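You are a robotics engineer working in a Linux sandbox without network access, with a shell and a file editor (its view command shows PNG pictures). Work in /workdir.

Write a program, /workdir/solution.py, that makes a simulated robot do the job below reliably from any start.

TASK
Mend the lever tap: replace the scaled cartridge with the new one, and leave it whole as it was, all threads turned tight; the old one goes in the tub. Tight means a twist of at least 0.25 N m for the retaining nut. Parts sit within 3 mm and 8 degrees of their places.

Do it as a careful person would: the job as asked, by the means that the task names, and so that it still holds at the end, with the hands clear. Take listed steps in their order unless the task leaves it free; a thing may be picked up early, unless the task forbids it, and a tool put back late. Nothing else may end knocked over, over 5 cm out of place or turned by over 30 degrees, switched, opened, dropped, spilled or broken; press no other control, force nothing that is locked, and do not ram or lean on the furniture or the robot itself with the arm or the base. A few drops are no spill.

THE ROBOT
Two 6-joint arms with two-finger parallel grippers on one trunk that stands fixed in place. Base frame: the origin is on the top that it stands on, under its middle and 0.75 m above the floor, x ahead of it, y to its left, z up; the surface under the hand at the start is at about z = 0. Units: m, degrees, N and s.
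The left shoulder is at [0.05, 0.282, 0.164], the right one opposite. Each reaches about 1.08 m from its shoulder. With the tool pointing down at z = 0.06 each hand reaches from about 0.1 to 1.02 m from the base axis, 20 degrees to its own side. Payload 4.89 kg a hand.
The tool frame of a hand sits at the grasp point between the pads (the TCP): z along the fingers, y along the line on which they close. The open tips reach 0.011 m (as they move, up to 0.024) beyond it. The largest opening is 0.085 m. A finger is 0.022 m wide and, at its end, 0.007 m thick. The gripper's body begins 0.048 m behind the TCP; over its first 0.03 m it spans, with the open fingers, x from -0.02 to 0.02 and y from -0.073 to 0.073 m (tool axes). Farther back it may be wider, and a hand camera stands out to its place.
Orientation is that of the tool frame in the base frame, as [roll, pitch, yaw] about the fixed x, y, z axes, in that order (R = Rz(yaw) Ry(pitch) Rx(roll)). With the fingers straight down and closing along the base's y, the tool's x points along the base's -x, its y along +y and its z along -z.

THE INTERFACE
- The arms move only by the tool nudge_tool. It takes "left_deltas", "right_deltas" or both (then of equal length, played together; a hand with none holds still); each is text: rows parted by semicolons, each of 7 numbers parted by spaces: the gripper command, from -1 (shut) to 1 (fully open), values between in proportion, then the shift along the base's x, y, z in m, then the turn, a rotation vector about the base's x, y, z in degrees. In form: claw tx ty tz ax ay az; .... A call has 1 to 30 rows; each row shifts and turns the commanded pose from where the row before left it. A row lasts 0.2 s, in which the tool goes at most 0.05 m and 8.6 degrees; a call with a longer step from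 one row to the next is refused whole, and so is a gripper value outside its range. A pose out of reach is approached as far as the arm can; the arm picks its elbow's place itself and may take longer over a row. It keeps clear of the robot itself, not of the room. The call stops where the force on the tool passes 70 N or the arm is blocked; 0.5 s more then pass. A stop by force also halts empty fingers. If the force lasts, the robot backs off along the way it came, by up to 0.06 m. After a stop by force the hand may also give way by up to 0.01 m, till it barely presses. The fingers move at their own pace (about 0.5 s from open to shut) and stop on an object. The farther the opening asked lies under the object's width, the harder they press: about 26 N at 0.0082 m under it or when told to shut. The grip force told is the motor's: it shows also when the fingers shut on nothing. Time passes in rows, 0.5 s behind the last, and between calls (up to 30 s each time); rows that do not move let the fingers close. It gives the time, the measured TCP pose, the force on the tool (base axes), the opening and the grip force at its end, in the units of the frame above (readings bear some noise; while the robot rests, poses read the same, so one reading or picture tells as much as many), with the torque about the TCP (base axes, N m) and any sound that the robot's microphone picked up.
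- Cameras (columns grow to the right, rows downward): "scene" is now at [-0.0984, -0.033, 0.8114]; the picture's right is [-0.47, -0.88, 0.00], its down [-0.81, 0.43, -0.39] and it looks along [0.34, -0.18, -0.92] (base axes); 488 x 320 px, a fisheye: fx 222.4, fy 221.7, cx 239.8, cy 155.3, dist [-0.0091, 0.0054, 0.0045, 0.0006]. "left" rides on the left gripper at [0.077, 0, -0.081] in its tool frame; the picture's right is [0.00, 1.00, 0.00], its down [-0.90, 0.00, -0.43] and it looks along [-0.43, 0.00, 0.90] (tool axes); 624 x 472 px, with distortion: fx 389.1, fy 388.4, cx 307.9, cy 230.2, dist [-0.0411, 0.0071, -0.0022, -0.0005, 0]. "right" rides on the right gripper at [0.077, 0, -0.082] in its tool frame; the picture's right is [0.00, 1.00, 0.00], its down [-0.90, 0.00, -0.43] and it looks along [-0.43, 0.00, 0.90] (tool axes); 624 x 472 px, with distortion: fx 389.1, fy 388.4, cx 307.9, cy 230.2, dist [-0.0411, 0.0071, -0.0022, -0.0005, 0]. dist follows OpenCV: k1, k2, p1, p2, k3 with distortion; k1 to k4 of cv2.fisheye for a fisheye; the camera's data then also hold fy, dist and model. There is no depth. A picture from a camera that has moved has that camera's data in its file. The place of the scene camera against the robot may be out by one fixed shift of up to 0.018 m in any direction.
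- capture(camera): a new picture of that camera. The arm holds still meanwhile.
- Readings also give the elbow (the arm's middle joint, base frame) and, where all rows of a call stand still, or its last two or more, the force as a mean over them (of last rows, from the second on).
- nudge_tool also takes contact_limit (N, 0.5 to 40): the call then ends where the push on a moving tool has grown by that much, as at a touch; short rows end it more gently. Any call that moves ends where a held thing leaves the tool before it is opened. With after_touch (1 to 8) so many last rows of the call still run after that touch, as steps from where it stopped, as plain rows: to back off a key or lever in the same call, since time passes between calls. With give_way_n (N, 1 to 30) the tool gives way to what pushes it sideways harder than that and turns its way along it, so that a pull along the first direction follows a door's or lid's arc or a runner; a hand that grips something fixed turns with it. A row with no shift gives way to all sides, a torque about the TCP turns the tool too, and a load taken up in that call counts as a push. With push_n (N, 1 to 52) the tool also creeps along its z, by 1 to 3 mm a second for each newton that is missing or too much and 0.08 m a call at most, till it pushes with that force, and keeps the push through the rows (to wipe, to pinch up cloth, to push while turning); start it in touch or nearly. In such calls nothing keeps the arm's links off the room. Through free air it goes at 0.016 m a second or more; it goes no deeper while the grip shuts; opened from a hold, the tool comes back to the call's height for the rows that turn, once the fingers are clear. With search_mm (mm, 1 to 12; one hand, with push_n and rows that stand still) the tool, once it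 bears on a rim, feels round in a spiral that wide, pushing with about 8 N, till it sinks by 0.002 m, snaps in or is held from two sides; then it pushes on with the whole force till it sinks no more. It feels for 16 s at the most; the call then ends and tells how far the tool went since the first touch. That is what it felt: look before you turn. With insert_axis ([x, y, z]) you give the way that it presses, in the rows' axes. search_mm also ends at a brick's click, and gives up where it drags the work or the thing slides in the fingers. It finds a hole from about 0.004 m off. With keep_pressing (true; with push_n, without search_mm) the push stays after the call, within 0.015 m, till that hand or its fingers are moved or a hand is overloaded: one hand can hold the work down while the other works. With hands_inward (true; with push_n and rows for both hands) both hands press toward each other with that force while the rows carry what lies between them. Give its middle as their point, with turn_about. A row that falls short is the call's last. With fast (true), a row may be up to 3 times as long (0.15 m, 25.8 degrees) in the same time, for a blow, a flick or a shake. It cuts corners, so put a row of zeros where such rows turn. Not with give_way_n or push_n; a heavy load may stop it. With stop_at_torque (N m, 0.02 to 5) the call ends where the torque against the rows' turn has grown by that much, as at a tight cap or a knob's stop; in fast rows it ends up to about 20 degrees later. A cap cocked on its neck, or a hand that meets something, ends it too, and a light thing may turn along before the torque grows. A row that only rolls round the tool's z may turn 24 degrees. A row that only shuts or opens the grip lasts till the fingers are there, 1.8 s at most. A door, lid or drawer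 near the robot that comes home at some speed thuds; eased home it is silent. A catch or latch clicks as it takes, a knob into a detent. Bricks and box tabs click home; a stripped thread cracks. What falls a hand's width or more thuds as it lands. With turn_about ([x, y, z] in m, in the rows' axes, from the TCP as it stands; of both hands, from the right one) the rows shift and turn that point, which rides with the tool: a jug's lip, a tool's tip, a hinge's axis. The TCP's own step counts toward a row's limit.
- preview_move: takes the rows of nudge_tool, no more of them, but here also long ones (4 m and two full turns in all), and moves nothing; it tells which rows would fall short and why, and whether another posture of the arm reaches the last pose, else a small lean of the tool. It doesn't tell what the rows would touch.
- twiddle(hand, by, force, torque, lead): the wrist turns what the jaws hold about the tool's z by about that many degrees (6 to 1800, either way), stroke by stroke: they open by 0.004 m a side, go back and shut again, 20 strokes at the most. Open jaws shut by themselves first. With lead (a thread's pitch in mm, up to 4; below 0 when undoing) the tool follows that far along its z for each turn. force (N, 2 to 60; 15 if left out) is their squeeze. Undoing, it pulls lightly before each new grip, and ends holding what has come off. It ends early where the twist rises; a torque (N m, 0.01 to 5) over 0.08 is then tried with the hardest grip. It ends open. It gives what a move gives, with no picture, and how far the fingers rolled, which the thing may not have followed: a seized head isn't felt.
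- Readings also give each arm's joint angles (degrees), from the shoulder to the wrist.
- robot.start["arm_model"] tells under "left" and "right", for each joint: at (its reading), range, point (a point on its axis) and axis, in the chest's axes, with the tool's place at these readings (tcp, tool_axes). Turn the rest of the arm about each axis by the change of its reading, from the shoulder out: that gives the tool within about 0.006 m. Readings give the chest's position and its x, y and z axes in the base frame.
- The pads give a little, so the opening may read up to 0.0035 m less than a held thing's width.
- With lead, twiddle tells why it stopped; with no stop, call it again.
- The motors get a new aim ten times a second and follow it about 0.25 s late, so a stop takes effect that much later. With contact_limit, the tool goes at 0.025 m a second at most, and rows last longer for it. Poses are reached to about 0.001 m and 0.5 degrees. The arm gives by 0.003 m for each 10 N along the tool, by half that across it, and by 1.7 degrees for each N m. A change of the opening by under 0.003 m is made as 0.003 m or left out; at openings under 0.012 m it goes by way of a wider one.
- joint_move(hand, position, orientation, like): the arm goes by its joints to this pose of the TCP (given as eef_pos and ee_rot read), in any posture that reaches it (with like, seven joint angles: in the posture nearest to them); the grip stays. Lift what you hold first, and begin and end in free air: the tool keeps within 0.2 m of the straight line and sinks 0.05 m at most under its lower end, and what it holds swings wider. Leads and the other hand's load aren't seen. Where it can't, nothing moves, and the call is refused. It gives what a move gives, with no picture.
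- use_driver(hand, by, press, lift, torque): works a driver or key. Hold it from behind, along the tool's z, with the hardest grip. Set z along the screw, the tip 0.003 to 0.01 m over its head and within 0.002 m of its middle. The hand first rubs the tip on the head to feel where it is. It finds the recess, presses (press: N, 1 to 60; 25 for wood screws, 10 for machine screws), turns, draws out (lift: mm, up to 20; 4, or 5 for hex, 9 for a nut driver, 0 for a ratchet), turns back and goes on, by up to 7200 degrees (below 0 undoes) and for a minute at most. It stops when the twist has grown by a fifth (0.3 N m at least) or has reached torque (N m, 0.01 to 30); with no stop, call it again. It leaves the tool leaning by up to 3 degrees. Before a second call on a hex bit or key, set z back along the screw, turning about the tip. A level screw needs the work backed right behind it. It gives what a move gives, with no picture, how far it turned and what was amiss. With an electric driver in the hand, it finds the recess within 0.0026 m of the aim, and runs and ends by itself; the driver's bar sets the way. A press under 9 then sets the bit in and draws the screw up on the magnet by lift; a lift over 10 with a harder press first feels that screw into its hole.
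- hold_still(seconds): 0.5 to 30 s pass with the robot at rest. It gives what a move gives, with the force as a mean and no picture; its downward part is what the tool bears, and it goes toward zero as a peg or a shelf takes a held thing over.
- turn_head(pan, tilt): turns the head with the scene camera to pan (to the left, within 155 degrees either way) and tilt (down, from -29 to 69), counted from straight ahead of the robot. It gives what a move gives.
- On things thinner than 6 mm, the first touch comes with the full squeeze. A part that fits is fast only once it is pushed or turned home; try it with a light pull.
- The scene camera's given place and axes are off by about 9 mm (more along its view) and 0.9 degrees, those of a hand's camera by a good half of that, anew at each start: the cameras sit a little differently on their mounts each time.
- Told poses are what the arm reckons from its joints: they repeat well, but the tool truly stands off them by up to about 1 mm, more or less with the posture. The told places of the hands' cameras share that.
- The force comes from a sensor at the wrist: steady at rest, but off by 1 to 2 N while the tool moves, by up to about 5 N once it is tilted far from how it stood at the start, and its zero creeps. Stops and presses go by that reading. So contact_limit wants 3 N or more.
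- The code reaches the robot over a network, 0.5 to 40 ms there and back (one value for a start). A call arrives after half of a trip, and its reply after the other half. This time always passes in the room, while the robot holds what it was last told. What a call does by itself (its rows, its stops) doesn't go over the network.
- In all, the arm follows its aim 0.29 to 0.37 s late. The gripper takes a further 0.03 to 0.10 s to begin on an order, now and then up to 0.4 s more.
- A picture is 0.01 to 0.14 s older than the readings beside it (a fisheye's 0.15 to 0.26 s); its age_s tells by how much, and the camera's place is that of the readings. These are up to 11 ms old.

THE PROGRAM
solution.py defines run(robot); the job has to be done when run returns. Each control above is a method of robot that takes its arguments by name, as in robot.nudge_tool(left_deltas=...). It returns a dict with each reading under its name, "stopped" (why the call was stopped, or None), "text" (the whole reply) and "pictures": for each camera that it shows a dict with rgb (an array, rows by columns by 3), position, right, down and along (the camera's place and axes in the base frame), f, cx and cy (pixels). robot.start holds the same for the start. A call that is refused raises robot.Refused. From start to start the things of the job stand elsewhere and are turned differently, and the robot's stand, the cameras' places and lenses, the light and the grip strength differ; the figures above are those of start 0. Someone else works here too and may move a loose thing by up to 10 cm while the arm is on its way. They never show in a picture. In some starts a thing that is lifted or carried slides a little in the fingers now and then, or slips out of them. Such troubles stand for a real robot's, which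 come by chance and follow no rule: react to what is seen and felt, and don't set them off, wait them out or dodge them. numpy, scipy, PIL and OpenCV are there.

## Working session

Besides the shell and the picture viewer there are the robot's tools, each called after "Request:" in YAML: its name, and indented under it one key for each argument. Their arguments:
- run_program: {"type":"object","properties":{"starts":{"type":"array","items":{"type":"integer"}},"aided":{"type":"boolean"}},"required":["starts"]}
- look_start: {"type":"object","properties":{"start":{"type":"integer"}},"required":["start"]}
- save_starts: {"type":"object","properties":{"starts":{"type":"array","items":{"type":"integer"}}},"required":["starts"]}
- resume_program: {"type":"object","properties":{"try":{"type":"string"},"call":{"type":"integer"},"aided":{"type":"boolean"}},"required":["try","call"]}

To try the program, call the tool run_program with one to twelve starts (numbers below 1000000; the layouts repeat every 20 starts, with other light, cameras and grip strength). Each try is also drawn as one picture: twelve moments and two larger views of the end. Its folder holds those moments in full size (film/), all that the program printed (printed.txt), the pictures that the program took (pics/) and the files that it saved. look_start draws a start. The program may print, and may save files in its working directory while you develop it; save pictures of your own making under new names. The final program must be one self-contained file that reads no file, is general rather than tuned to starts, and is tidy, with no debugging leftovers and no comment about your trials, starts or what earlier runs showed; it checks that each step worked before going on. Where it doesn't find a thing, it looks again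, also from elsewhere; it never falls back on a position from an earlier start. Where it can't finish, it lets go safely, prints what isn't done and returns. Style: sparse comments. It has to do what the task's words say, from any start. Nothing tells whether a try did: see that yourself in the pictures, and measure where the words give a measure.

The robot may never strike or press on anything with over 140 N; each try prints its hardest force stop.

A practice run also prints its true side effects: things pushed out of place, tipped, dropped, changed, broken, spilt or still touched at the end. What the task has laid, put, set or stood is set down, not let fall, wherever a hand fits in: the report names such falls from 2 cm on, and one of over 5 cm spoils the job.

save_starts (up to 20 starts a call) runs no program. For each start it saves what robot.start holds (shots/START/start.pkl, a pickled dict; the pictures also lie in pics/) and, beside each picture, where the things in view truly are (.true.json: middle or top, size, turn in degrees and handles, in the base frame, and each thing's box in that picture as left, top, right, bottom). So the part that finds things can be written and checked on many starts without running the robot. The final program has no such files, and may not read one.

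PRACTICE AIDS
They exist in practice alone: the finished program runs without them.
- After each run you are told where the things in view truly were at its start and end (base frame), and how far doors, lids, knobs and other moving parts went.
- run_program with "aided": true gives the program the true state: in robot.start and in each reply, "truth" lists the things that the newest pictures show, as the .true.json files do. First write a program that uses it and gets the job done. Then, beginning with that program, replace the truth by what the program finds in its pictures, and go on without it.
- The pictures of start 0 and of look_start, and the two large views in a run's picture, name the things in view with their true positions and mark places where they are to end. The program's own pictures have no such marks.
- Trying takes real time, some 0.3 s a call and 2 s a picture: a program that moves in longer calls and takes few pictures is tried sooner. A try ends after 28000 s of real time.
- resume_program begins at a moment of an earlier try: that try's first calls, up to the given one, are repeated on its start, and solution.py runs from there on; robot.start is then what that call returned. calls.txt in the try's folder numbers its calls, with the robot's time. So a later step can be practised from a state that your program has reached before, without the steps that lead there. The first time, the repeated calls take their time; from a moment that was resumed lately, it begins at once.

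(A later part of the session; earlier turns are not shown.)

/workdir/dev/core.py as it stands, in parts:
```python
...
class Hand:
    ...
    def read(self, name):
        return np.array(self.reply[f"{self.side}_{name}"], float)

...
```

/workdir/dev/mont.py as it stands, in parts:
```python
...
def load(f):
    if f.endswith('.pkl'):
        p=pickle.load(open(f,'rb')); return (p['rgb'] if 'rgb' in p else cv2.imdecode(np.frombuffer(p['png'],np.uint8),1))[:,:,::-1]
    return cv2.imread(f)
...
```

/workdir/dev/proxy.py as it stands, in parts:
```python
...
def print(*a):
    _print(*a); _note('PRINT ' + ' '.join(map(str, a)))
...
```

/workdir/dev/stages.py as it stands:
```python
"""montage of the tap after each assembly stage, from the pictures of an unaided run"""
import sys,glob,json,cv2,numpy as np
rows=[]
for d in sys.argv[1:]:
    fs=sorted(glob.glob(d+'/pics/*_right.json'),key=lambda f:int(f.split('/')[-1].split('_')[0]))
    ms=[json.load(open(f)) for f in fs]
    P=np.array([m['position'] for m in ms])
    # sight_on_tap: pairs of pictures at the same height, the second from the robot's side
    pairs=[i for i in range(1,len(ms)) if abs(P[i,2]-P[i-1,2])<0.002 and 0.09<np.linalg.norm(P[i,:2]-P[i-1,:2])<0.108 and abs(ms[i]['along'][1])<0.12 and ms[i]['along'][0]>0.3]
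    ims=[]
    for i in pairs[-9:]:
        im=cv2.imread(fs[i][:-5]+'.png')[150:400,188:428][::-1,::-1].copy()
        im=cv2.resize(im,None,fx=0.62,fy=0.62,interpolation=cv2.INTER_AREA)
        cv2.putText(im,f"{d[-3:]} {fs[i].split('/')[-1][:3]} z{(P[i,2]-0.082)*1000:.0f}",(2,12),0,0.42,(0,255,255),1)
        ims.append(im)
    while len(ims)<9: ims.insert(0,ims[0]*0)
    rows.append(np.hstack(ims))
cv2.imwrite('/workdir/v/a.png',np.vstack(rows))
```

Request:
run_program:
  starts: [1224,2325,3446,4567,5688,6709,7830,8951,9072,10193,21314,32435]

```text
start 1224: the program ran to its end; ended at 507 s after 352 calls; force stops 0; side effects: none; picture: runs/026_start1224/film.png
truly, at the start (base frame, m): new cartridge middle [0.177, 0.197, 0.041], turned -1.0 degrees; shroud middle [0.26, 0.02, 0.094], turned -90.0 degrees; tap lever middle [0.229, 0.02, 0.124], turned -90.0 degrees; scrap tray top [0.22, -0.145, 0.009], turned -90.0 degrees; blue cold water paddle middle [0.45, 0.348, 0.2], turned to -0.0 degrees (shut 0.0, open 20.0); bottle seat middle [0.613, 0.396, 0.353], turned -92.0 degrees; red hot water paddle middle [0.454, 0.451, 0.2], turned to -0.0 degrees (shut 0.0, open 20.0); water dispenser middle [0.59, 0.397, 0.193], turned -92.0 degrees; leaflet middle [0.573, -0.223, 0.133], turned -95.0 degrees; drip tray grille middle [0.482, 0.401, 0.028], turned -92.0 degrees; drip tray middle [0.482, 0.401, 0.019], turned -92.0 degrees; grey and yellow cloth middle [0.573, 0.123, 0.011], its own corners [[0.491, 0.19, 0.003], [0.442, 0.195, 0.003], [0.55, 0.228, 0.003], [0.482, 0.155, 0.008]], 32% lying open; lever tap middle [0.236, 0.02, 0.048], turned -90.0 degrees; lever tap kit board middle [0.285, 0.02, 0.003], turned -90.0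 degrees
truly, at the end (base frame, m): shroud middle [0.26, 0.02, 0.094], turned -90.0 degrees; tap lever middle [0.229, 0.021, 0.124], turned -91.0 degrees; scaled cartridge middle [0.225, -0.122, 0.045], turned -90.0 degrees; scrap tray top [0.22, -0.145, 0.009], turned -90.0 degrees; lever tap middle [0.235, 0.021, 0.048], turned -90.0 degrees; lever tap kit board middle [0.285, 0.02, 0.003], turned -90.0 degrees; tub middle [0.22, -0.145, 0.02], turned -90.0 degrees; blue cold water paddle middle [0.45, 0.348, 0.2], turned to -0.0 degrees (shut 0.0, open 20.0); grey and yellow cloth middle [0.573, 0.123, 0.011], its own corners [[0.491, 0.19, 0.003], [0.442, 0.195, 0.003], [0.55, 0.228, 0.003], [0.482, 0.155, 0.008]], 32% lying open; leaflet middle [0.573, -0.223, 0.133], turned -95.0 degrees
truly, parts that move: blue cold water paddle turns from 0 (shut) to 20 (open) degrees: -0 at the start, -0 to -0 on the way, -0 at the end; red hot water paddle turns from 0 (shut) to 20 (open) degrees: -0 at the start, -0 to -0 on the way, -0 at the end
The nut is tight at 0.57 N m.
The tap is mended and the scaled cartridge is in the tub.

start 2325: the program ran to its end; ended at 494 s after 350 calls; force stops 0; side effects: none; picture: runs/026_start2325/film.png
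truly, at the start (base frame, m): new cartridge middle [0.17, 0.249, 0.041], turned -173.0 degrees; shroud middle [0.26, 0.12, 0.094], turned -90.0 degrees; tap lever middle [0.23, 0.12, 0.124], turned -90.0 degrees; scrap tray top [0.22, -0.045, 0.009], turned -90.0 degrees; dry dropping middle [0.477, 0.57, 0.385], turned -39.0 degrees; bottle seat middle [0.613, 0.496, 0.353], turned -92.0 degrees; blue cold water paddle middle [0.45, 0.448, 0.2], turned to -0.0 degrees (shut 0.0, open 20.0); red hot water paddle middle [0.454, 0.551, 0.2], turned to -0.0 degrees (shut 0.0, open 20.0); water dispenser middle [0.59, 0.497, 0.193], turned -92.0 degrees; leaflet middle [0.559, -0.087, 0.133], turned -100.0 degrees; lever tap middle [0.236, 0.12, 0.048], turned -90.0 degrees; lever tap kit board middle [0.285, 0.12, 0.003], turned -90.0 degrees; drip tray grille middle [0.482, 0.501, 0.028], turned -92.0 degrees; tub middle [0.22, -0.045, 0.02], turned -90.0 degrees; drip tray middle [0.482, 0.501, 0.019], turned -92.0 degrees; grey and yellow cloth middle [0.573, 0.223, 0.011], its own corners [[0.491, 0.29, 0.003], [0.442, 0.295, 0.003], [0.55, 0.328, 0.003], [0.482, 0.255, 0.008]], 32% lying open
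truly, at the end (base frame, m): shroud middle [0.259, 0.12, 0.094], turned -90.0 degrees; tap lever middle [0.229, 0.12, 0.124], turned -90.0 degrees; scaled cartridge middle [0.227, -0.024, 0.045], turned -90.0 degrees; scrap tray top [0.22, -0.045, 0.009], turned -90.0 degrees; lever tap middle [0.235, 0.12, 0.048], turned -90.0 degrees; lever tap kit board middle [0.285, 0.12, 0.003], turned -90.0 degrees; tub middle [0.22, -0.045, 0.02], turned -90.0 degrees; blue cold water paddle middle [0.45, 0.448, 0.2], turned to -0.0 degrees (shut 0.0, open 20.0); leaflet middle [0.559, -0.087, 0.133], turned -100.0 degrees; grey and yellow cloth middle [0.573, 0.223, 0.011], its own corners [[0.491, 0.29, 0.003], [0.442, 0.295, 0.003], [0.55, 0.328, 0.003], [0.482, 0.255, 0.008]], 32% lying open
truly, parts that move: blue cold water paddle turns from 0 (shut) to 20 (open) degrees: -0 at the start, -0 to -0 on the way, -0 at the end; red hot water paddle turns from 0 (shut) to 20 (open) degrees: -0 at the start, -0 to -0 on the way, -0 at the end
The nut is tight at 0.57 N m.
The tap is mended and the scaled cartridge is in the tub.

start 3446: the program ran to its end; ended at 528 s after 344 calls; force stops 0; side effects: none; picture: runs/026_start3446/film.png
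truly, at the start (base frame, m): new cartridge middle [0.136, 0.17, 0.041], turned 123.0 degrees; shroud middle [0.21, 0.02, 0.094], turned -90.0 degrees; tap lever middle [0.179, 0.02, 0.124], turned -90.0 degrees; scrap tray top [0.17, -0.145, 0.009], turned -90.0 degrees; blue cold water paddle middle [0.4, 0.348, 0.2], turned to -0.0 degrees (shut 0.0, open 20.0); leaflet middle [0.527, -0.238, 0.133], turned -88.0 degrees; red hot water paddle middle [0.404, 0.451, 0.2], turned to -0.0 degrees (shut 0.0, open 20.0); water dispenser middle [0.54, 0.397, 0.193], turned -92.0 degrees; grey and yellow cloth middle [0.523, 0.123, 0.011], its own corners [[0.441, 0.19, 0.003], [0.392, 0.195, 0.003], [0.5, 0.228, 0.003], [0.432, 0.155, 0.008]], 32% lying open; lever tap middle [0.186, 0.02, 0.048], turned -90.0 degrees; lever tap kit board middle [0.235, 0.02, 0.003], turned -90.0 degrees; drip tray grille middle [0.432, 0.401, 0.028], turned -92.0 degrees; drip tray middle [0.432, 0.401, 0.019], turned -92.0 degrees
truly, at the end (base frame, m): shroud middle [0.21, 0.021, 0.094], turned -90.0 degrees; tap lever middle [0.18, 0.021, 0.124], turned -90.0 degrees; scaled cartridge middle [0.177, -0.121, 0.045], turned -90.0 degrees; scrap tray top [0.17, -0.145, 0.009], turned -90.0 degrees; lever tap middle [0.186, 0.021, 0.048], turned -90.0 degrees; lever tap kit board middle [0.235, 0.02, 0.003], turned -90.0 degrees; tub middle [0.17, -0.145, 0.02], turned -90.0 degrees; blue cold water paddle middle [0.4, 0.348, 0.2], turned to -0.0 degrees (shut 0.0, open 20.0); grey and yellow cloth middle [0.523, 0.123, 0.011], its own corners [[0.441, 0.19, 0.003], [0.392, 0.195, 0.003], [0.5, 0.228, 0.003], [0.432, 0.155, 0.008]], 32% lying open
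truly, parts that move: blue cold water paddle turns from 0 (shut) to 20 (open) degrees: -0 at the start, -0 to -0 on the way, -0 at the end; red hot water paddle turns from 0 (shut) to 20 (open) degrees: -0 at the start, -0 to -0 on the way, -0 at the end
The nut is tight at 0.64 N m.
The tap is mended and the scaled cartridge is in the tub.

start 4567: the program ran to its end; ended at 525 s after 360 calls; force stops 0; side effects: none; picture: runs/026_start4567/film.png
truly, at the start (base frame, m): new cartridge middle [0.134, 0.159, 0.041], turned 82.0 degrees; shroud middle [0.21, 0.02, 0.094], turned -90.0 degrees; tap lever middle [0.179, 0.02, 0.124], turned -90.0 degrees; scrap tray top [0.17, -0.145, 0.009], turned -90.0 degrees; dry dropping middle [0.452, 0.297, 0.386], turned -90.0 degrees; bottle seat middle [0.563, 0.396, 0.353], turned -92.0 degrees; blue cold water paddle middle [0.4, 0.348, 0.2], turned to -0.0 degrees (shut 0.0, open 20.0); leaflet middle [0.553, -0.184, 0.133], turned -94.0 degrees; water dispenser middle [0.54, 0.397, 0.193], turned -92.0 degrees; red hot water paddle middle [0.404, 0.451, 0.2], turned to -0.0 degrees (shut 0.0, open 20.0); grey and yellow cloth middle [0.523, 0.123, 0.011], its own corners [[0.441, 0.19, 0.003], [0.392, 0.195, 0.003], [0.5, 0.228, 0.003], [0.432, 0.155, 0.008]], 32% lying open; drip tray grille middle [0.432, 0.402, 0.028], turned -92.0 degrees; drip tray middle [0.432, 0.402, 0.019], turned -92.0 degrees
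truly, at the end (base frame, m): shroud middle [0.21, 0.02, 0.094], turned -90.0 degrees; tap lever middle [0.18, 0.021, 0.124], turned -91.0 degrees; scaled cartridge middle [0.175, -0.122, 0.045], turned -90.0 degrees; scrap tray top [0.17, -0.145, 0.009], turned -90.0 degrees; lever tap middle [0.186, 0.02, 0.048], turned -90.0 degrees; lever tap kit board middle [0.235, 0.02, 0.003], turned -90.0 degrees; dry dropping middle [0.452, 0.297, 0.386], turned -90.0 degrees; tub middle [0.17, -0.145, 0.02], turned -90.0 degrees; blue cold water paddle middle [0.4, 0.348, 0.2], turned to -0.0 degrees (shut 0.0, open 20.0); grey and yellow cloth middle [0.523, 0.123, 0.011], its own corners [[0.441, 0.19, 0.003], [0.392, 0.195, 0.003], [0.5, 0.228, 0.003], [0.432, 0.155, 0.008]], 32% lying open; leaflet middle [0.553, -0.184, 0.133], turned -94.0 degrees
truly, parts that move: blue cold water paddle turns from 0 (shut) to 20 (open) degrees: -0 at the start, -0 to -0 on the way, -0 at the end; red hot water paddle turns from 0 (shut) to 20 (open) degrees: -0 at the start, -0 to -0 on the way, -0 at the end
The nut is tight at 0.67 N m.
The tap is mended and the scaled cartridge is in the tub.

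start 5688: the program ran to its end; ended at 496 s after 341 calls; force stops 0; side effects: none; picture: runs/026_start5688/film.png
truly, at the start (base frame, m): new cartridge middle [0.262, 0.184, 0.041], turned -46.0 degrees; shroud middle [0.26, 0.02, 0.094], turned -90.0 degrees; tap lever middle [0.229, 0.02, 0.124], turned -90.0 degrees; scrap tray top [0.22, -0.145, 0.009], turned -90.0 degrees; blue cold water paddle middle [0.45, 0.348, 0.2], turned to -0.0 degrees (shut 0.0, open 20.0); bottle seat middle [0.613, 0.396, 0.353], turned -92.0 degrees; red hot water paddle middle [0.454, 0.451, 0.2], turned to -0.0 degrees (shut 0.0, open 20.0); leaflet middle [0.573, -0.258, 0.133], turned -85.0 degrees; water dispenser middle [0.59, 0.397, 0.193], turned -92.0 degrees; drip tray grille middle [0.482, 0.402, 0.028], turned -92.0 degrees; drip tray middle [0.482, 0.402, 0.019], turned -92.0 degrees; grey and yellow cloth middle [0.573, 0.123, 0.011], its own corners [[0.491, 0.19, 0.003], [0.442, 0.195, 0.003], [0.55, 0.228, 0.003], [0.482, 0.155, 0.008]], 32% lying open; lever tap middle [0.235, 0.02, 0.048], turned -90.0 degrees
truly, at the end (base frame, m): new cartridge middle [0.258, 0.021, 0.089], turned -89.0 degrees; shroud middle [0.26, 0.021, 0.094], turned -90.0 degrees; tap lever middle [0.23, 0.021, 0.124], turned -90.0 degrees; scaled cartridge middle [0.226, -0.123, 0.045], turned -91.0 degrees; scrap tray top [0.22, -0.145, 0.009], turned -90.0 degrees; lever tap middle [0.236, 0.021, 0.048], turned -90.0 degrees; lever tap kit board middle [0.285, 0.02, 0.003], turned -90.0 degrees; tub middle [0.22, -0.145, 0.02], turned -90.0 degrees; blue cold water paddle middle [0.45, 0.348, 0.2], turned to -0.0 degrees (shut 0.0, open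 20.0); grey and yellow cloth middle [0.573, 0.123, 0.011], its own corners [[0.491, 0.19, 0.003], [0.442, 0.195, 0.003], [0.55, 0.228, 0.003], [0.482, 0.155, 0.008]], 32% lying open
truly, parts that move: blue cold water paddle turns from 0 (shut) to 20 (open) degrees: -0 at the start, -0 to -0 on the way, -0 at the end; red hot water paddle turns from 0 (shut) to 20 (open) degrees: -0 at the start, -0 to -0 on the way, -0 at the end
The nut is tight at 0.59 N m.
The tap is mended and the scaled cartridge is in the tub.

start 6709: the program ran to its end; ended at 549 s after 365 calls; force stops 0; side effects: none; picture: runs/026_start6709/film.png
truly, at the start (base frame, m): new cartridge middle [0.278, 0.13, 0.041], turned 142.0 degrees; shroud middle [0.26, 0.02, 0.094], turned -90.0 degrees; tap lever middle [0.229, 0.02, 0.124], turned -90.0 degrees; scrap tray top [0.22, -0.145, 0.009], turned -90.0 degrees; blue cold water paddle middle [0.45, 0.348, 0.2], turned to -0.0 degrees (shut 0.0, open 20.0); leaflet middle [0.547, -0.234, 0.133], turned -96.0 degrees; red hot water paddle middle [0.454, 0.451, 0.2], turned to -0.0 degrees (shut 0.0, open 20.0); water dispenser middle [0.59, 0.397, 0.193], turned -92.0 degrees; drip tray grille middle [0.482, 0.401, 0.028], turned -92.0 degrees; grey and yellow cloth middle [0.573, 0.123, 0.011], its own corners [[0.491, 0.19, 0.003], [0.442, 0.195, 0.003], [0.55, 0.228, 0.003], [0.482, 0.155, 0.008]], 32% lying open; drip tray middle [0.482, 0.401, 0.019], turned -92.0 degrees; lever tap middle [0.236, 0.02, 0.048], turned -90.0 degrees; lever tap kit board middle [0.285, 0.02, 0.003], turned -90.0 degrees; dispenser plug middle [0.37, -0.625, 0.18], turned 180.0 degrees
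truly, at the end (base frame, m): new cartridge middle [0.258, 0.02, 0.089], turned -90.0 degrees; shroud middle [0.26, 0.02, 0.094], turned -90.0 degrees; tap lever middle [0.229, 0.021, 0.124], turned -91.0 degrees; scaled cartridge middle [0.224, -0.121, 0.045], turned -89.0 degrees; scrap tray top [0.22, -0.145, 0.009], turned -90.0 degrees; lever tap middle [0.235, 0.02, 0.048], turned -90.0 degrees; lever tap kit board middle [0.285, 0.02, 0.003], turned -90.0 degrees; tub middle [0.22, -0.145, 0.02], turned -90.0 degrees; blue cold water paddle middle [0.45, 0.348, 0.2], turned to -0.0 degrees (shut 0.0, open 20.0); leaflet middle [0.547, -0.234, 0.133], turned -96.0 degrees; grey and yellow cloth middle [0.573, 0.123, 0.011], its own corners [[0.491, 0.19, 0.003], [0.442, 0.195, 0.003], [0.55, 0.228, 0.003], [0.482, 0.155, 0.008]], 32% lying open
truly, parts that move: blue cold water paddle turns from 0 (shut) to 20 (open) degrees: -0 at the start, -0 to -0 on the way, -0 at the end; red hot water paddle turns from 0 (shut) to 20 (open) degrees: -0 at the start, -0 to -0 on the way, -0 at the end
The nut is tight at 0.44 N m.
Trying again: the shroud has slid in the fingers
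The tap is mended and the scaled cartridge is in the tub.

start 7830: the program ran to its end; ended at 479 s after 349 calls; force stops 0; side effects: none; picture: runs/026_start7830/film.png
truly, at the start (base frame, m): new cartridge middle [0.194, 0.156, 0.041], turned -77.0 degrees; shroud middle [0.26, 0.02, 0.094], turned -90.0 degrees; tap lever middle [0.229, 0.02, 0.124], turned -90.0 degrees; scrap tray top [0.22, -0.145, 0.009], turned -90.0 degrees; blue cold water paddle middle [0.45, 0.348, 0.2], turned to -0.0 degrees (shut 0.0, open 20.0); leaflet middle [0.56, -0.291, 0.133], turned -100.0 degrees; red hot water paddle middle [0.454, 0.451, 0.2], turned to -0.0 degrees (shut 0.0, open 20.0); water dispenser middle [0.59, 0.397, 0.193], turned -92.0 degrees; grey and yellow cloth middle [0.573, 0.123, 0.011], its own corners [[0.491, 0.19, 0.003], [0.442, 0.195, 0.003], [0.55, 0.228, 0.003], [0.482, 0.155, 0.008]], 32% lying open; drip tray grille middle [0.482, 0.401, 0.028], turned -92.0 degrees; drip tray middle [0.482, 0.401, 0.019], turned -92.0 degrees; lever tap middle [0.236, 0.02, 0.048], turned -90.0 degrees; lever tap kit board middle [0.285, 0.02, 0.003], turned -90.0 degrees; dispenser cord middle [0.68, -0.277, -0.073]; tub middle [0.22, -0.145, 0.02], turned -90.0 degrees
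truly, at the end (base frame, m): shroud middle [0.26, 0.02, 0.094], turned -89.0 degrees; tap lever middle [0.23, 0.021, 0.124], turned -91.0 degrees; scaled cartridge middle [0.225, -0.123, 0.045], turned -90.0 degrees; scrap tray top [0.22, -0.145, 0.009], turned -90.0 degrees; lever tap middle [0.236, 0.021, 0.048], turned -90.0 degrees; lever tap kit board middle [0.285, 0.02, 0.003], turned -90.0 degrees; tub middle [0.22, -0.145, 0.02], turned -90.0 degrees; blue cold water paddle middle [0.45, 0.348, 0.2], turned to -0.0 degrees (shut 0.0, open 20.0); grey and yellow cloth middle [0.573, 0.123, 0.011], its own corners [[0.491, 0.19, 0.003], [0.442, 0.195, 0.003], [0.55, 0.228, 0.003], [0.482, 0.155, 0.008]], 32% lying open
truly, parts that move: blue cold water paddle turns from 0 (shut) to 20 (open) degrees: -0 at the start, -0 to -0 on the way, -0 at the end; red hot water paddle turns from 0 (shut) to 20 (open) degrees: -0 at the start, -0 to -0 on the way, -0 at the end
The nut is tight at 0.43 N m.
The tap is mended and the scaled cartridge is in the tub.

start 8951: the program ran to its end; ended at 680 s after 454 calls; force stops 0; side effects: none; picture: runs/026_start8951/film.png
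truly, at the start (base frame, m): new cartridge middle [0.258, 0.123, 0.041], turned -17.0 degrees; shroud middle [0.26, -0.03, 0.094], turned -90.0 degrees; tap lever middle [0.229, -0.03, 0.124], turned -90.0 degrees; scrap tray top [0.22, -0.195, 0.009], turned -90.0 degrees; blue cold water paddle middle [0.45, 0.298, 0.2], turned to -0.0 degrees (shut 0.0, open 20.0); bottle seat middle [0.613, 0.346, 0.353], turned -92.0 degrees; leaflet middle [0.597, -0.286, 0.133], turned -86.0 degrees; red hot water paddle middle [0.454, 0.401, 0.2], turned to -0.0 degrees (shut 0.0, open 20.0); water dispenser middle [0.59, 0.347, 0.193], turned -92.0 degrees; grey and yellow cloth middle [0.573, 0.073, 0.011], its own corners [[0.491, 0.14, 0.003], [0.442, 0.145, 0.003], [0.55, 0.178, 0.003], [0.482, 0.105, 0.008]], 32% lying open; drip tray grille middle [0.482, 0.351, 0.028], turned -92.0 degrees; drip tray middle [0.482, 0.351, 0.019], turned -92.0 degrees; lever tap middle [0.235, -0.03, 0.048], turned -90.0 degrees; lever tap kit board middle [0.285, -0.03, 0.003], turned -90.0 degrees
truly, at the end (base frame, m): shroud middle [0.26, -0.03, 0.094], turned -90.0 degrees; tap lever middle [0.23, -0.031, 0.124], turned -87.0 degrees; scaled cartridge middle [0.225, -0.172, 0.045], turned -91.0 degrees; scrap tray top [0.22, -0.195, 0.009], turned -90.0 degrees; lever tap middle [0.236, -0.031, 0.048], turned -88.0 degrees; lever tap kit board middle [0.285, -0.03, 0.003], turned -90.0 degrees; tub middle [0.22, -0.195, 0.02], turned -90.0 degrees; blue cold water paddle middle [0.45, 0.298, 0.2], turned to -0.0 degrees (shut 0.0, open 20.0); grey and yellow cloth middle [0.573, 0.073, 0.011], its own corners [[0.491, 0.14, 0.003], [0.442, 0.145, 0.003], [0.55, 0.178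, 0.003], [0.482, 0.105, 0.008]], 32% lying open
truly, parts that move: blue cold water paddle turns from 0 (shut) to 20 (open) degrees: -0 at the start, -0 to -0 on the way, -0 at the end; red hot water paddle turns from 0 (shut) to 20 (open) degrees: -0 at the start, -0 to -0 on the way, -0 at the end
Trying again: stopped in row 6 (right hand): the held thing left the tool; the commanded pose is now the measured one
The nut is tight at 0.64 N m.
Trying again: the shroud has slid in the fingers
Trying again: the shroud does not go on
The tap is mended and the scaled cartridge is in the tub.

start 9072: the program ran to its end; ended at 516 s after 357 calls; force stops 0; side effects: none; picture: runs/026_start9072/film.png
truly, at the start (base frame, m): new cartridge middle [0.206, 0.126, 0.041], turned 174.0 degrees; shroud middle [0.26, 0.02, 0.094], turned -90.0 degrees; tap lever middle [0.229, 0.02, 0.124], turned -90.0 degrees; scrap tray top [0.22, -0.145, 0.009], turned -90.0 degrees; blue cold water paddle middle [0.45, 0.348, 0.2], turned to -0.0 degrees (shut 0.0, open 20.0); bottle seat middle [0.613, 0.396, 0.353], turned -92.0 degrees; red hot water paddle middle [0.454, 0.451, 0.2], turned to -0.0 degrees (shut 0.0, open 20.0); leaflet middle [0.549, -0.208, 0.133], turned -96.0 degrees; water dispenser middle [0.59, 0.397, 0.193], turned -92.0 degrees; grey and yellow cloth middle [0.573, 0.123, 0.011], its own corners [[0.491, 0.19, 0.003], [0.442, 0.195, 0.003], [0.55, 0.228, 0.003], [0.482, 0.155, 0.008]], 32% lying open; drip tray grille middle [0.482, 0.401, 0.028], turned -92.0 degrees; drip tray middle [0.482, 0.401, 0.019], turned -92.0 degrees; lever tap middle [0.236, 0.02, 0.048], turned -90.0 degrees; lever tap kit board middle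 [0.285, 0.02, 0.003], turned -90.0 degrees
truly, at the end (base frame, m): shroud middle [0.26, 0.02, 0.094], turned -91.0 degrees; tap lever middle [0.23, 0.02, 0.124], turned -90.0 degrees; scaled cartridge middle [0.228, -0.123, 0.045], turned -90.0 degrees; scrap tray top [0.22, -0.145, 0.009], turned -90.0 degrees; lever tap middle [0.236, 0.02, 0.048], turned -90.0 degrees; lever tap kit board middle [0.285, 0.02, 0.003], turned -90.0 degrees; tub middle [0.22, -0.145, 0.02], turned -90.0 degrees; blue cold water paddle middle [0.45, 0.348, 0.2], turned to -0.0 degrees (shut 0.0, open 20.0); leaflet middle [0.549, -0.208, 0.133], turned -96.0 degrees; grey and yellow cloth middle [0.573, 0.123, 0.011], its own corners [[0.491, 0.19, 0.003], [0.442, 0.195, 0.003], [0.55, 0.228, 0.003], [0.482, 0.155, 0.008]], 32% lying open
truly, parts that move: blue cold water paddle turns from 0 (shut) to 20 (open) degrees: -0 at the start, -0 to -0 on the way, -0 at the end; red hot water paddle turns from 0 (shut) to 20 (open) degrees: -0 at the start, -0 to -0 on the way, -0 at the end
The nut is tight at 0.53 N m.
The tap is mended and the scaled cartridge is in the tub.

start 10193: the program ran to its end; ended at 498 s after 339 calls; force stops 0; side effects: none; picture: runs/026_start10193/film.png
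truly, at the start (base frame, m): new cartridge middle [0.273, 0.16, 0.041], turned -109.0 degrees; shroud middle [0.26, 0.02, 0.094], turned -90.0 degrees; tap lever middle [0.229, 0.02, 0.124], turned -90.0 degrees; scrap tray top [0.22, -0.145, 0.009], turned -90.0 degrees; blue cold water paddle middle [0.45, 0.348, 0.2], turned to -0.0 degrees (shut 0.0, open 20.0); red hot water paddle middle [0.454, 0.451, 0.2], turned to -0.0 degrees (shut 0.0, open 20.0); bottle seat middle [0.613, 0.396, 0.353], turned -92.0 degrees; water dispenser middle [0.59, 0.397, 0.193], turned -92.0 degrees; leaflet middle [0.558, -0.203, 0.133], turned -95.0 degrees; drip tray grille middle [0.482, 0.401, 0.028], turned -92.0 degrees; drip tray middle [0.482, 0.401, 0.019], turned -92.0 degrees; grey and yellow cloth middle [0.573, 0.123, 0.011], its own corners [[0.491, 0.19, 0.003], [0.442, 0.195, 0.003], [0.55, 0.228, 0.003], [0.482, 0.155, 0.008]], 32% lying open; lever tap middle [0.236, 0.02, 0.048], turned -90.0 degrees; lever tap kit board middle [0.285, 0.02, 0.003], turned -90.0 degrees
truly, at the end (base frame, m): new cartridge middle [0.259, 0.02, 0.089], turned -90.0 degrees; shroud middle [0.261, 0.02, 0.094], turned -90.0 degrees; tap lever middle [0.23, 0.02, 0.124], turned -90.0 degrees; scaled cartridge middle [0.225, -0.123, 0.045], turned -90.0 degrees; scrap tray top [0.22, -0.145, 0.009], turned -90.0 degrees; lever tap middle [0.236, 0.02, 0.048], turned -90.0 degrees; lever tap kit board middle [0.285, 0.02, 0.003], turned -90.0 degrees; tub middle [0.22, -0.145, 0.02], turned -90.0 degrees; blue cold water paddle middle [0.45, 0.348, 0.2], turned to -0.0 degrees (shut 0.0, open 20.0); leaflet middle [0.558, -0.203, 0.133], turned -95.0 degrees; grey and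 yellow cloth middle [0.573, 0.123, 0.011], its own corners [[0.491, 0.19, 0.003], [0.442, 0.195, 0.003], [0.55, 0.228, 0.003], [0.482, 0.155, 0.008]], 32% lying open
truly, parts that move: blue cold water paddle turns from 0 (shut) to 20 (open) degrees: -0 at the start, -0 to -0 on the way, -0 at the end; red hot water paddle turns from 0 (shut) to 20 (open) degrees: -0 at the start, -0 to -0 on the way, -0 at the end
The nut is tight at 0.60 N m.
The tap is mended and the scaled cartridge is in the tub.

start 21314: the program ran to its end; ended at 510 s after 349 calls; force stops 0; side effects: none; picture: runs/026_start21314/film.png
truly, at the start (base frame, m): new cartridge middle [0.259, 0.132, 0.041], turned -73.0 degrees; shroud middle [0.26, 0.02, 0.094], turned -90.0 degrees; tap lever middle [0.229, 0.02, 0.124], turned -90.0 degrees; scrap tray top [0.22, -0.145, 0.009], turned -90.0 degrees; dry dropping middle [0.503, 0.297, 0.386], turned -90.0 degrees; bottle seat middle [0.613, 0.396, 0.353], turned -92.0 degrees; blue cold water paddle middle [0.45, 0.348, 0.2], turned to -0.0 degrees (shut 0.0, open 20.0); water dispenser middle [0.59, 0.397, 0.193], turned -92.0 degrees; red hot water paddle middle [0.454, 0.451, 0.2], turned to -0.0 degrees (shut 0.0, open 20.0); leaflet middle [0.583, -0.222, 0.133], turned -78.0 degrees; grey and yellow cloth middle [0.573, 0.123, 0.011], its own corners [[0.491, 0.19, 0.003], [0.442, 0.195, 0.003], [0.55, 0.228, 0.003], [0.482, 0.155, 0.008]], 32% lying open; drip tray grille middle [0.482, 0.401, 0.028], turned -92.0 degrees; drip tray middle [0.482, 0.401, 0.019], turned -92.0 degrees
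truly, at the end (base frame, m): shroud middle [0.26, 0.019, 0.094], turned -90.0 degrees; tap lever middle [0.23, 0.02, 0.124], turned -91.0 degrees; scaled cartridge middle [0.226, -0.124, 0.045], turned -90.0 degrees; scrap tray top [0.22, -0.145, 0.009], turned -90.0 degrees; lever tap middle [0.236, 0.02, 0.048], turned -90.0 degrees; lever tap kit board middle [0.285, 0.02, 0.003], turned -90.0 degrees; dry dropping middle [0.503, 0.297, 0.386], turned -90.0 degrees; tub middle [0.22, -0.145, 0.02], turned -90.0 degrees; blue cold water paddle middle [0.45, 0.348, 0.2], turned to -0.0 degrees (shut 0.0, open 20.0); grey and yellow cloth middle [0.573, 0.123, 0.011], its own corners [[0.491, 0.19, 0.003], [0.442, 0.195, 0.003], [0.55, 0.228, 0.003], [0.482, 0.155, 0.008]], 32% lying open
truly, parts that move: blue cold water paddle turns from 0 (shut) to 20 (open) degrees: -0 at the start, -0 to -0 on the way, -0 at the end; red hot water paddle turns from 0 (shut) to 20 (open) degrees: -0 at the start, -0 to -0 on the way, -0 at the end; left window handle turns from 0 (shut) to 90 (open) degrees: 0 at the start, 0 to 0 on the way, 0 at the end
The nut is tight at 0.44 N m.
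The tap is mended and the scaled cartridge is in the tub.

start 32435: the program ran to its end; ended at 526 s after 356 calls; force stops 0; side effects: none; picture: runs/026_start32435/film.png
truly, at the start (base frame, m): new cartridge middle [0.187, 0.159, 0.041], turned -177.0 degrees; shroud middle [0.26, 0.02, 0.094], turned -90.0 degrees; tap lever middle [0.229, 0.02, 0.124], turned -90.0 degrees; scrap tray top [0.22, -0.145, 0.009], turned -90.0 degrees; blue cold water paddle middle [0.45, 0.348, 0.2], turned to -0.0 degrees (shut 0.0, open 20.0); bottle seat middle [0.613, 0.396, 0.353], turned -92.0 degrees; red hot water paddle middle [0.454, 0.451, 0.2], turned to -0.0 degrees (shut 0.0, open 20.0); water dispenser middle [0.59, 0.397, 0.193], turned -92.0 degrees; leaflet middle [0.537, -0.314, 0.133], turned -91.0 degrees; grey and yellow cloth middle [0.573, 0.123, 0.011], its own corners [[0.491, 0.19, 0.003], [0.442, 0.195, 0.003], [0.55, 0.228, 0.003], [0.482, 0.155, 0.008]], 32% lying open; drip tray grille middle [0.482, 0.402, 0.028], turned -92.0 degrees; drip tray middle [0.482, 0.402, 0.019], turned -92.0 degrees; lever tap middle [0.235, 0.02, 0.048], turned -90.0 degrees; lever tap kit board middle [0.285, 0.02, 0.003], turned -90.0 degrees
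truly, at the end (base frame, m): shroud middle [0.26, 0.02, 0.094], turned -90.0 degrees; tap lever middle [0.229, 0.021, 0.124], turned -90.0 degrees; scaled cartridge middle [0.226, -0.125, 0.045], turned -89.0 degrees; scrap tray top [0.22, -0.145, 0.009], turned -90.0 degrees; lever tap middle [0.235, 0.02, 0.048], turned -90.0 degrees; lever tap kit board middle [0.285, 0.02, 0.003], turned -90.0 degrees; tub middle [0.22, -0.145, 0.02], turned -90.0 degrees; blue cold water paddle middle [0.45, 0.348, 0.2], turned to -0.0 degrees (shut 0.0, open 20.0); grey and yellow cloth middle [0.573, 0.123, 0.011], its own corners [[0.491, 0.19, 0.003], [0.442, 0.195, 0.003], [0.55, 0.228, 0.003], [0.482, 0.155, 0.008]], 32% lying open
truly, parts that move: blue cold water paddle turns from 0 (shut) to 20 (open) degrees: -0 at the start, -0 to -0 on the way, -0 at the end; red hot water paddle turns from 0 (shut) to 20 (open) degrees: -0 at the start, -0 to -0 on the way, -0 at the end
The nut is tight at 0.56 N m.
The tap is mended and the scaled cartridge is in the tub.
```

```bash
cd /workdir && sed -i 's/pairs\[-9:\]/pairs[-6:]/; s/len(ims)<9/len(ims)<6/; s/{d\[-3:\]}/{d.split("start")[-1]}/' dev/stages.py && python - <<'E'
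s=open('/workdir/dev/stages.py').read()
s=s.replace('''{d.split("start")[-1]}''',"{d.split('start')[-1]}").replace("fx=0.62,fy=0.62","fx=0.48,fy=0.48").replace(" z{(P[i,2]-0.082)*1000:.0f}","")
s=s.replace("cv2.imwrite('/workdir/v/a.png',np.vstack(rows))","h=len(rows)//2\ncv2.imwrite('/workdir/v/a.png',np.hstack([np.vstack(rows[:h]),np.vstack(rows[h:])]))")
open('/workdir/dev/stages.py','w').write(s)
E
python dev/stages.py runs/026_start* && for f in $(grep -l "has slid" runs/02[0-3]*/log.txt); do echo $f; grep -B3 "has slid in the fingers" $f | cut -c1-260; done; python - <<'E'
import glob,re,numpy as np
for part in ('shroud','retaining nut','thrust ring','new cartridge','lever'):
    fits=[]
    for f in glob.glob('/workdir/runs/02[0-3]*/log.txt'):
        L=open(f).read().splitlines()
        for a,b in zip(L,L[1:]):
            if 'measure_load' in a and a.startswith('  #') and b.startswith('    match '+part): fits.append(float(b.split()[-1]))
    print(part,len(fits),np.sort(fits)[:6],np.median(fits))
E
```

```text
runs/023_start183/log.txt
430 r t=621.3 follow<hop<travel<carry<insert<put_on shrshr p=209.8 20.2 186.3 y=0.0 l=0 F=0.4 -0.4 -1.3 Tz=0.00 g=58.0 ey=-426  
  #85 measure_load<insert<put_on shrshr tap=[209.5  19.9  -0.3] new(208 20 f53 y-1) nut(210 20 f82 y-73) shr(210 20 f152 y-10 T1) lev(295 -196 f5 y0) old(175 -125 f9 y-1) tap(185 20 f5 y0) tub(170 -145 f5 y0)
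    match shroud [208.4  20.3 154.2] fit 0.66
PRINT Trying again: the shroud has slid in the fingers
shroud 75 [0.58 0.61 0.61 0.62 0.62 0.64] 0.69
retaining nut 72 [0.66 0.67 0.68 0.68 0.69 0.69] 0.76
thrust ring 73 [0.54 0.55 0.57 0.58 0.58 0.58] 0.79
new cartridge 88 [0.41 0.44 0.44 0.44 0.44 0.44] 0.51
lever 68 [0.52 0.57 0.57 0.58 0.58 0.6 ] 0.66
```

View /workdir/v/a.png

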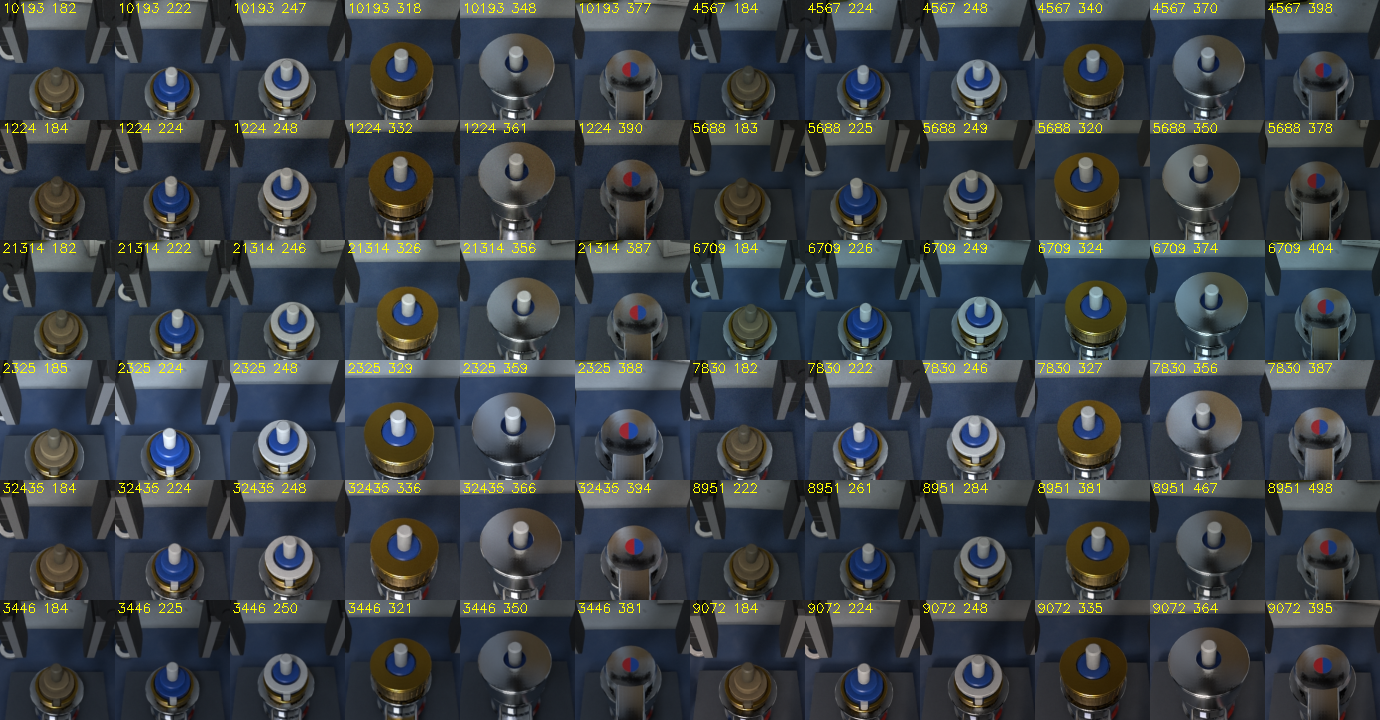

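```bash
cd /workdir && python dev/stages.py runs/025_start* && cp v/a.png v/b.png && python - <<'E'
import glob,json
for d in ('runs/026_start8951','runs/026_start6709'):
    fs=sorted(glob.glob(d+'/pics/*_right.json'))
    print(d,' '.join(f"{f.split('/')[-1][:3]}:{json.load(open(f))['position'][2]*1000-82:.0f}" for f in fs[10:]))
E
```

```text
runs/026_start8951 036:348 040:128 042:128 045:179 048:180 068:76 072:148 074:148 094:74 098:151 100:151 151:349 155:181 157:181 193:75 196:166 198:167 213:74 217:348 220:176 222:176 237:132 239:127 248:109 250:194 259:176 261:176 264:74 273:40 275:160 282:166 284:166 288:75 296:60 299:180 378:151 381:151 384:74 392:66 395:187 405:348 408:74 416:67 419:187 438:348 441:74 449:67 453:187 465:147 467:147 470:77 479:58 482:180 496:181 498:181 503:347
runs/026_start6709 036:347 040:128 042:128 046:180 048:180 068:76 072:147 074:147 093:75 097:151 099:151 154:75 158:166 160:166 176:73 179:348 182:176 184:176 200:132 202:129 211:108 215:194 224:175 226:175 229:75 237:40 240:161 247:166 249:166 252:74 261:59 265:179 322:151 324:151 327:74 336:67 344:347 347:75 356:66 359:186 372:147 374:147 377:76 385:58 388:178 402:180 404:180 409:348
```

View /workdir/v/b.png

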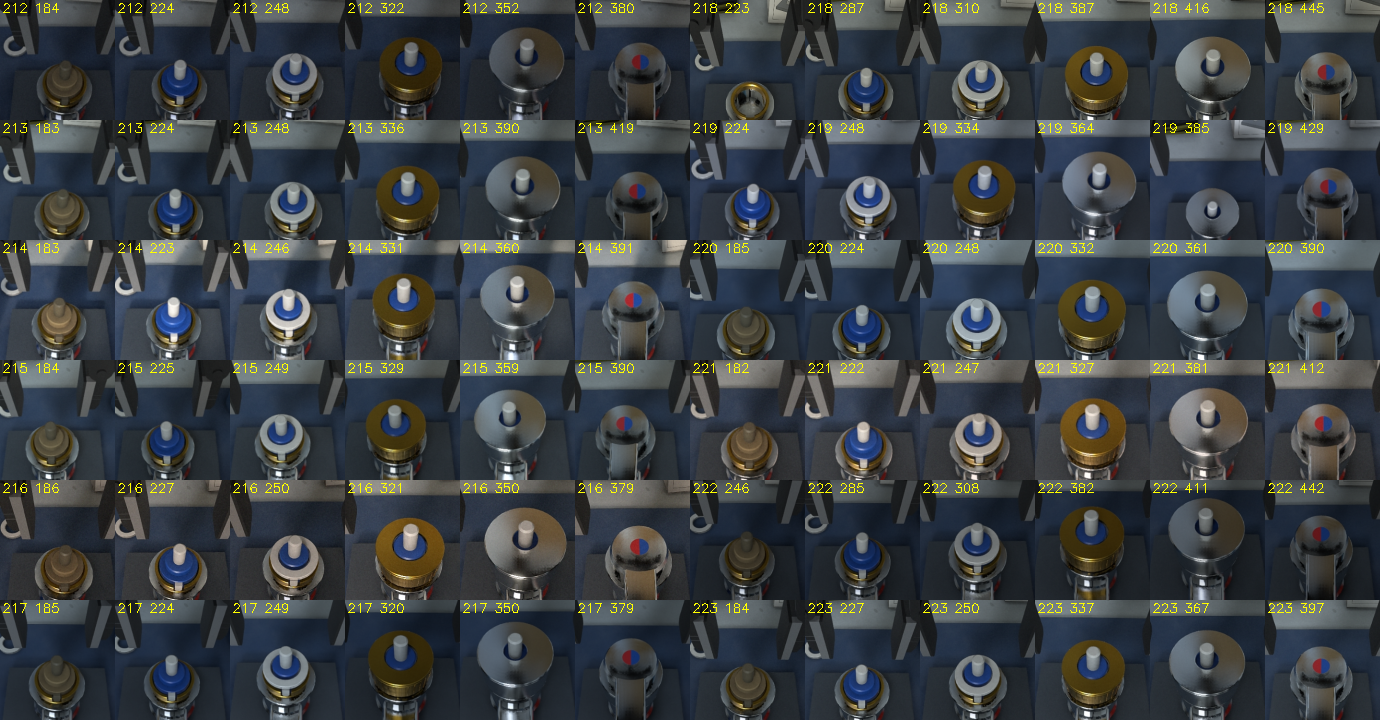

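```bash
cd /workdir && P=runs/026_start8951/pics Q=runs/026_start6709/pics; python dev/mont.py $P/100_right.png $P/157_right.png $P/392_right.png $P/395_right.png $P/419_right.png $P/453_right.png $Q/336_right.png $Q/356_right.png -c 4 -s 0.8 --crop 158 110 468 420; cmp solution.py runs/026_start8951/solution.py && echo same
```

```text
same
```

View /workdir/v/a.png

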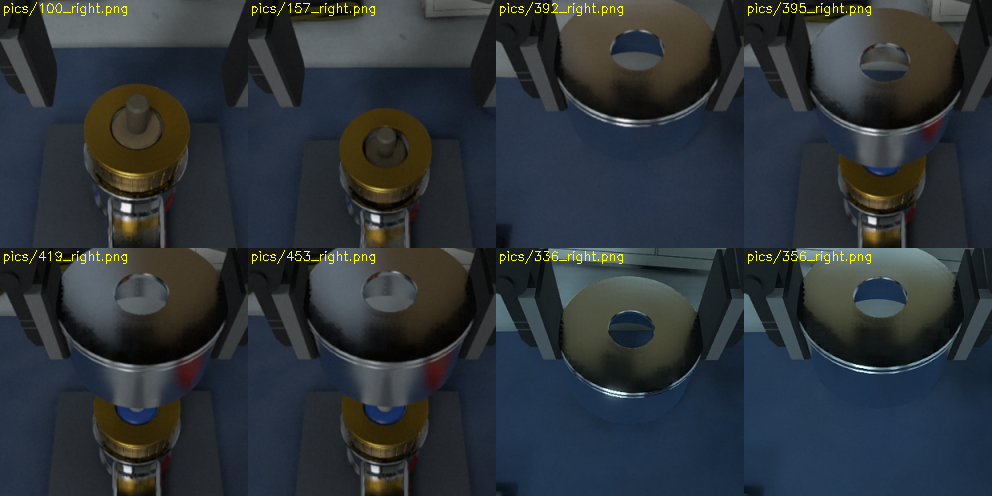

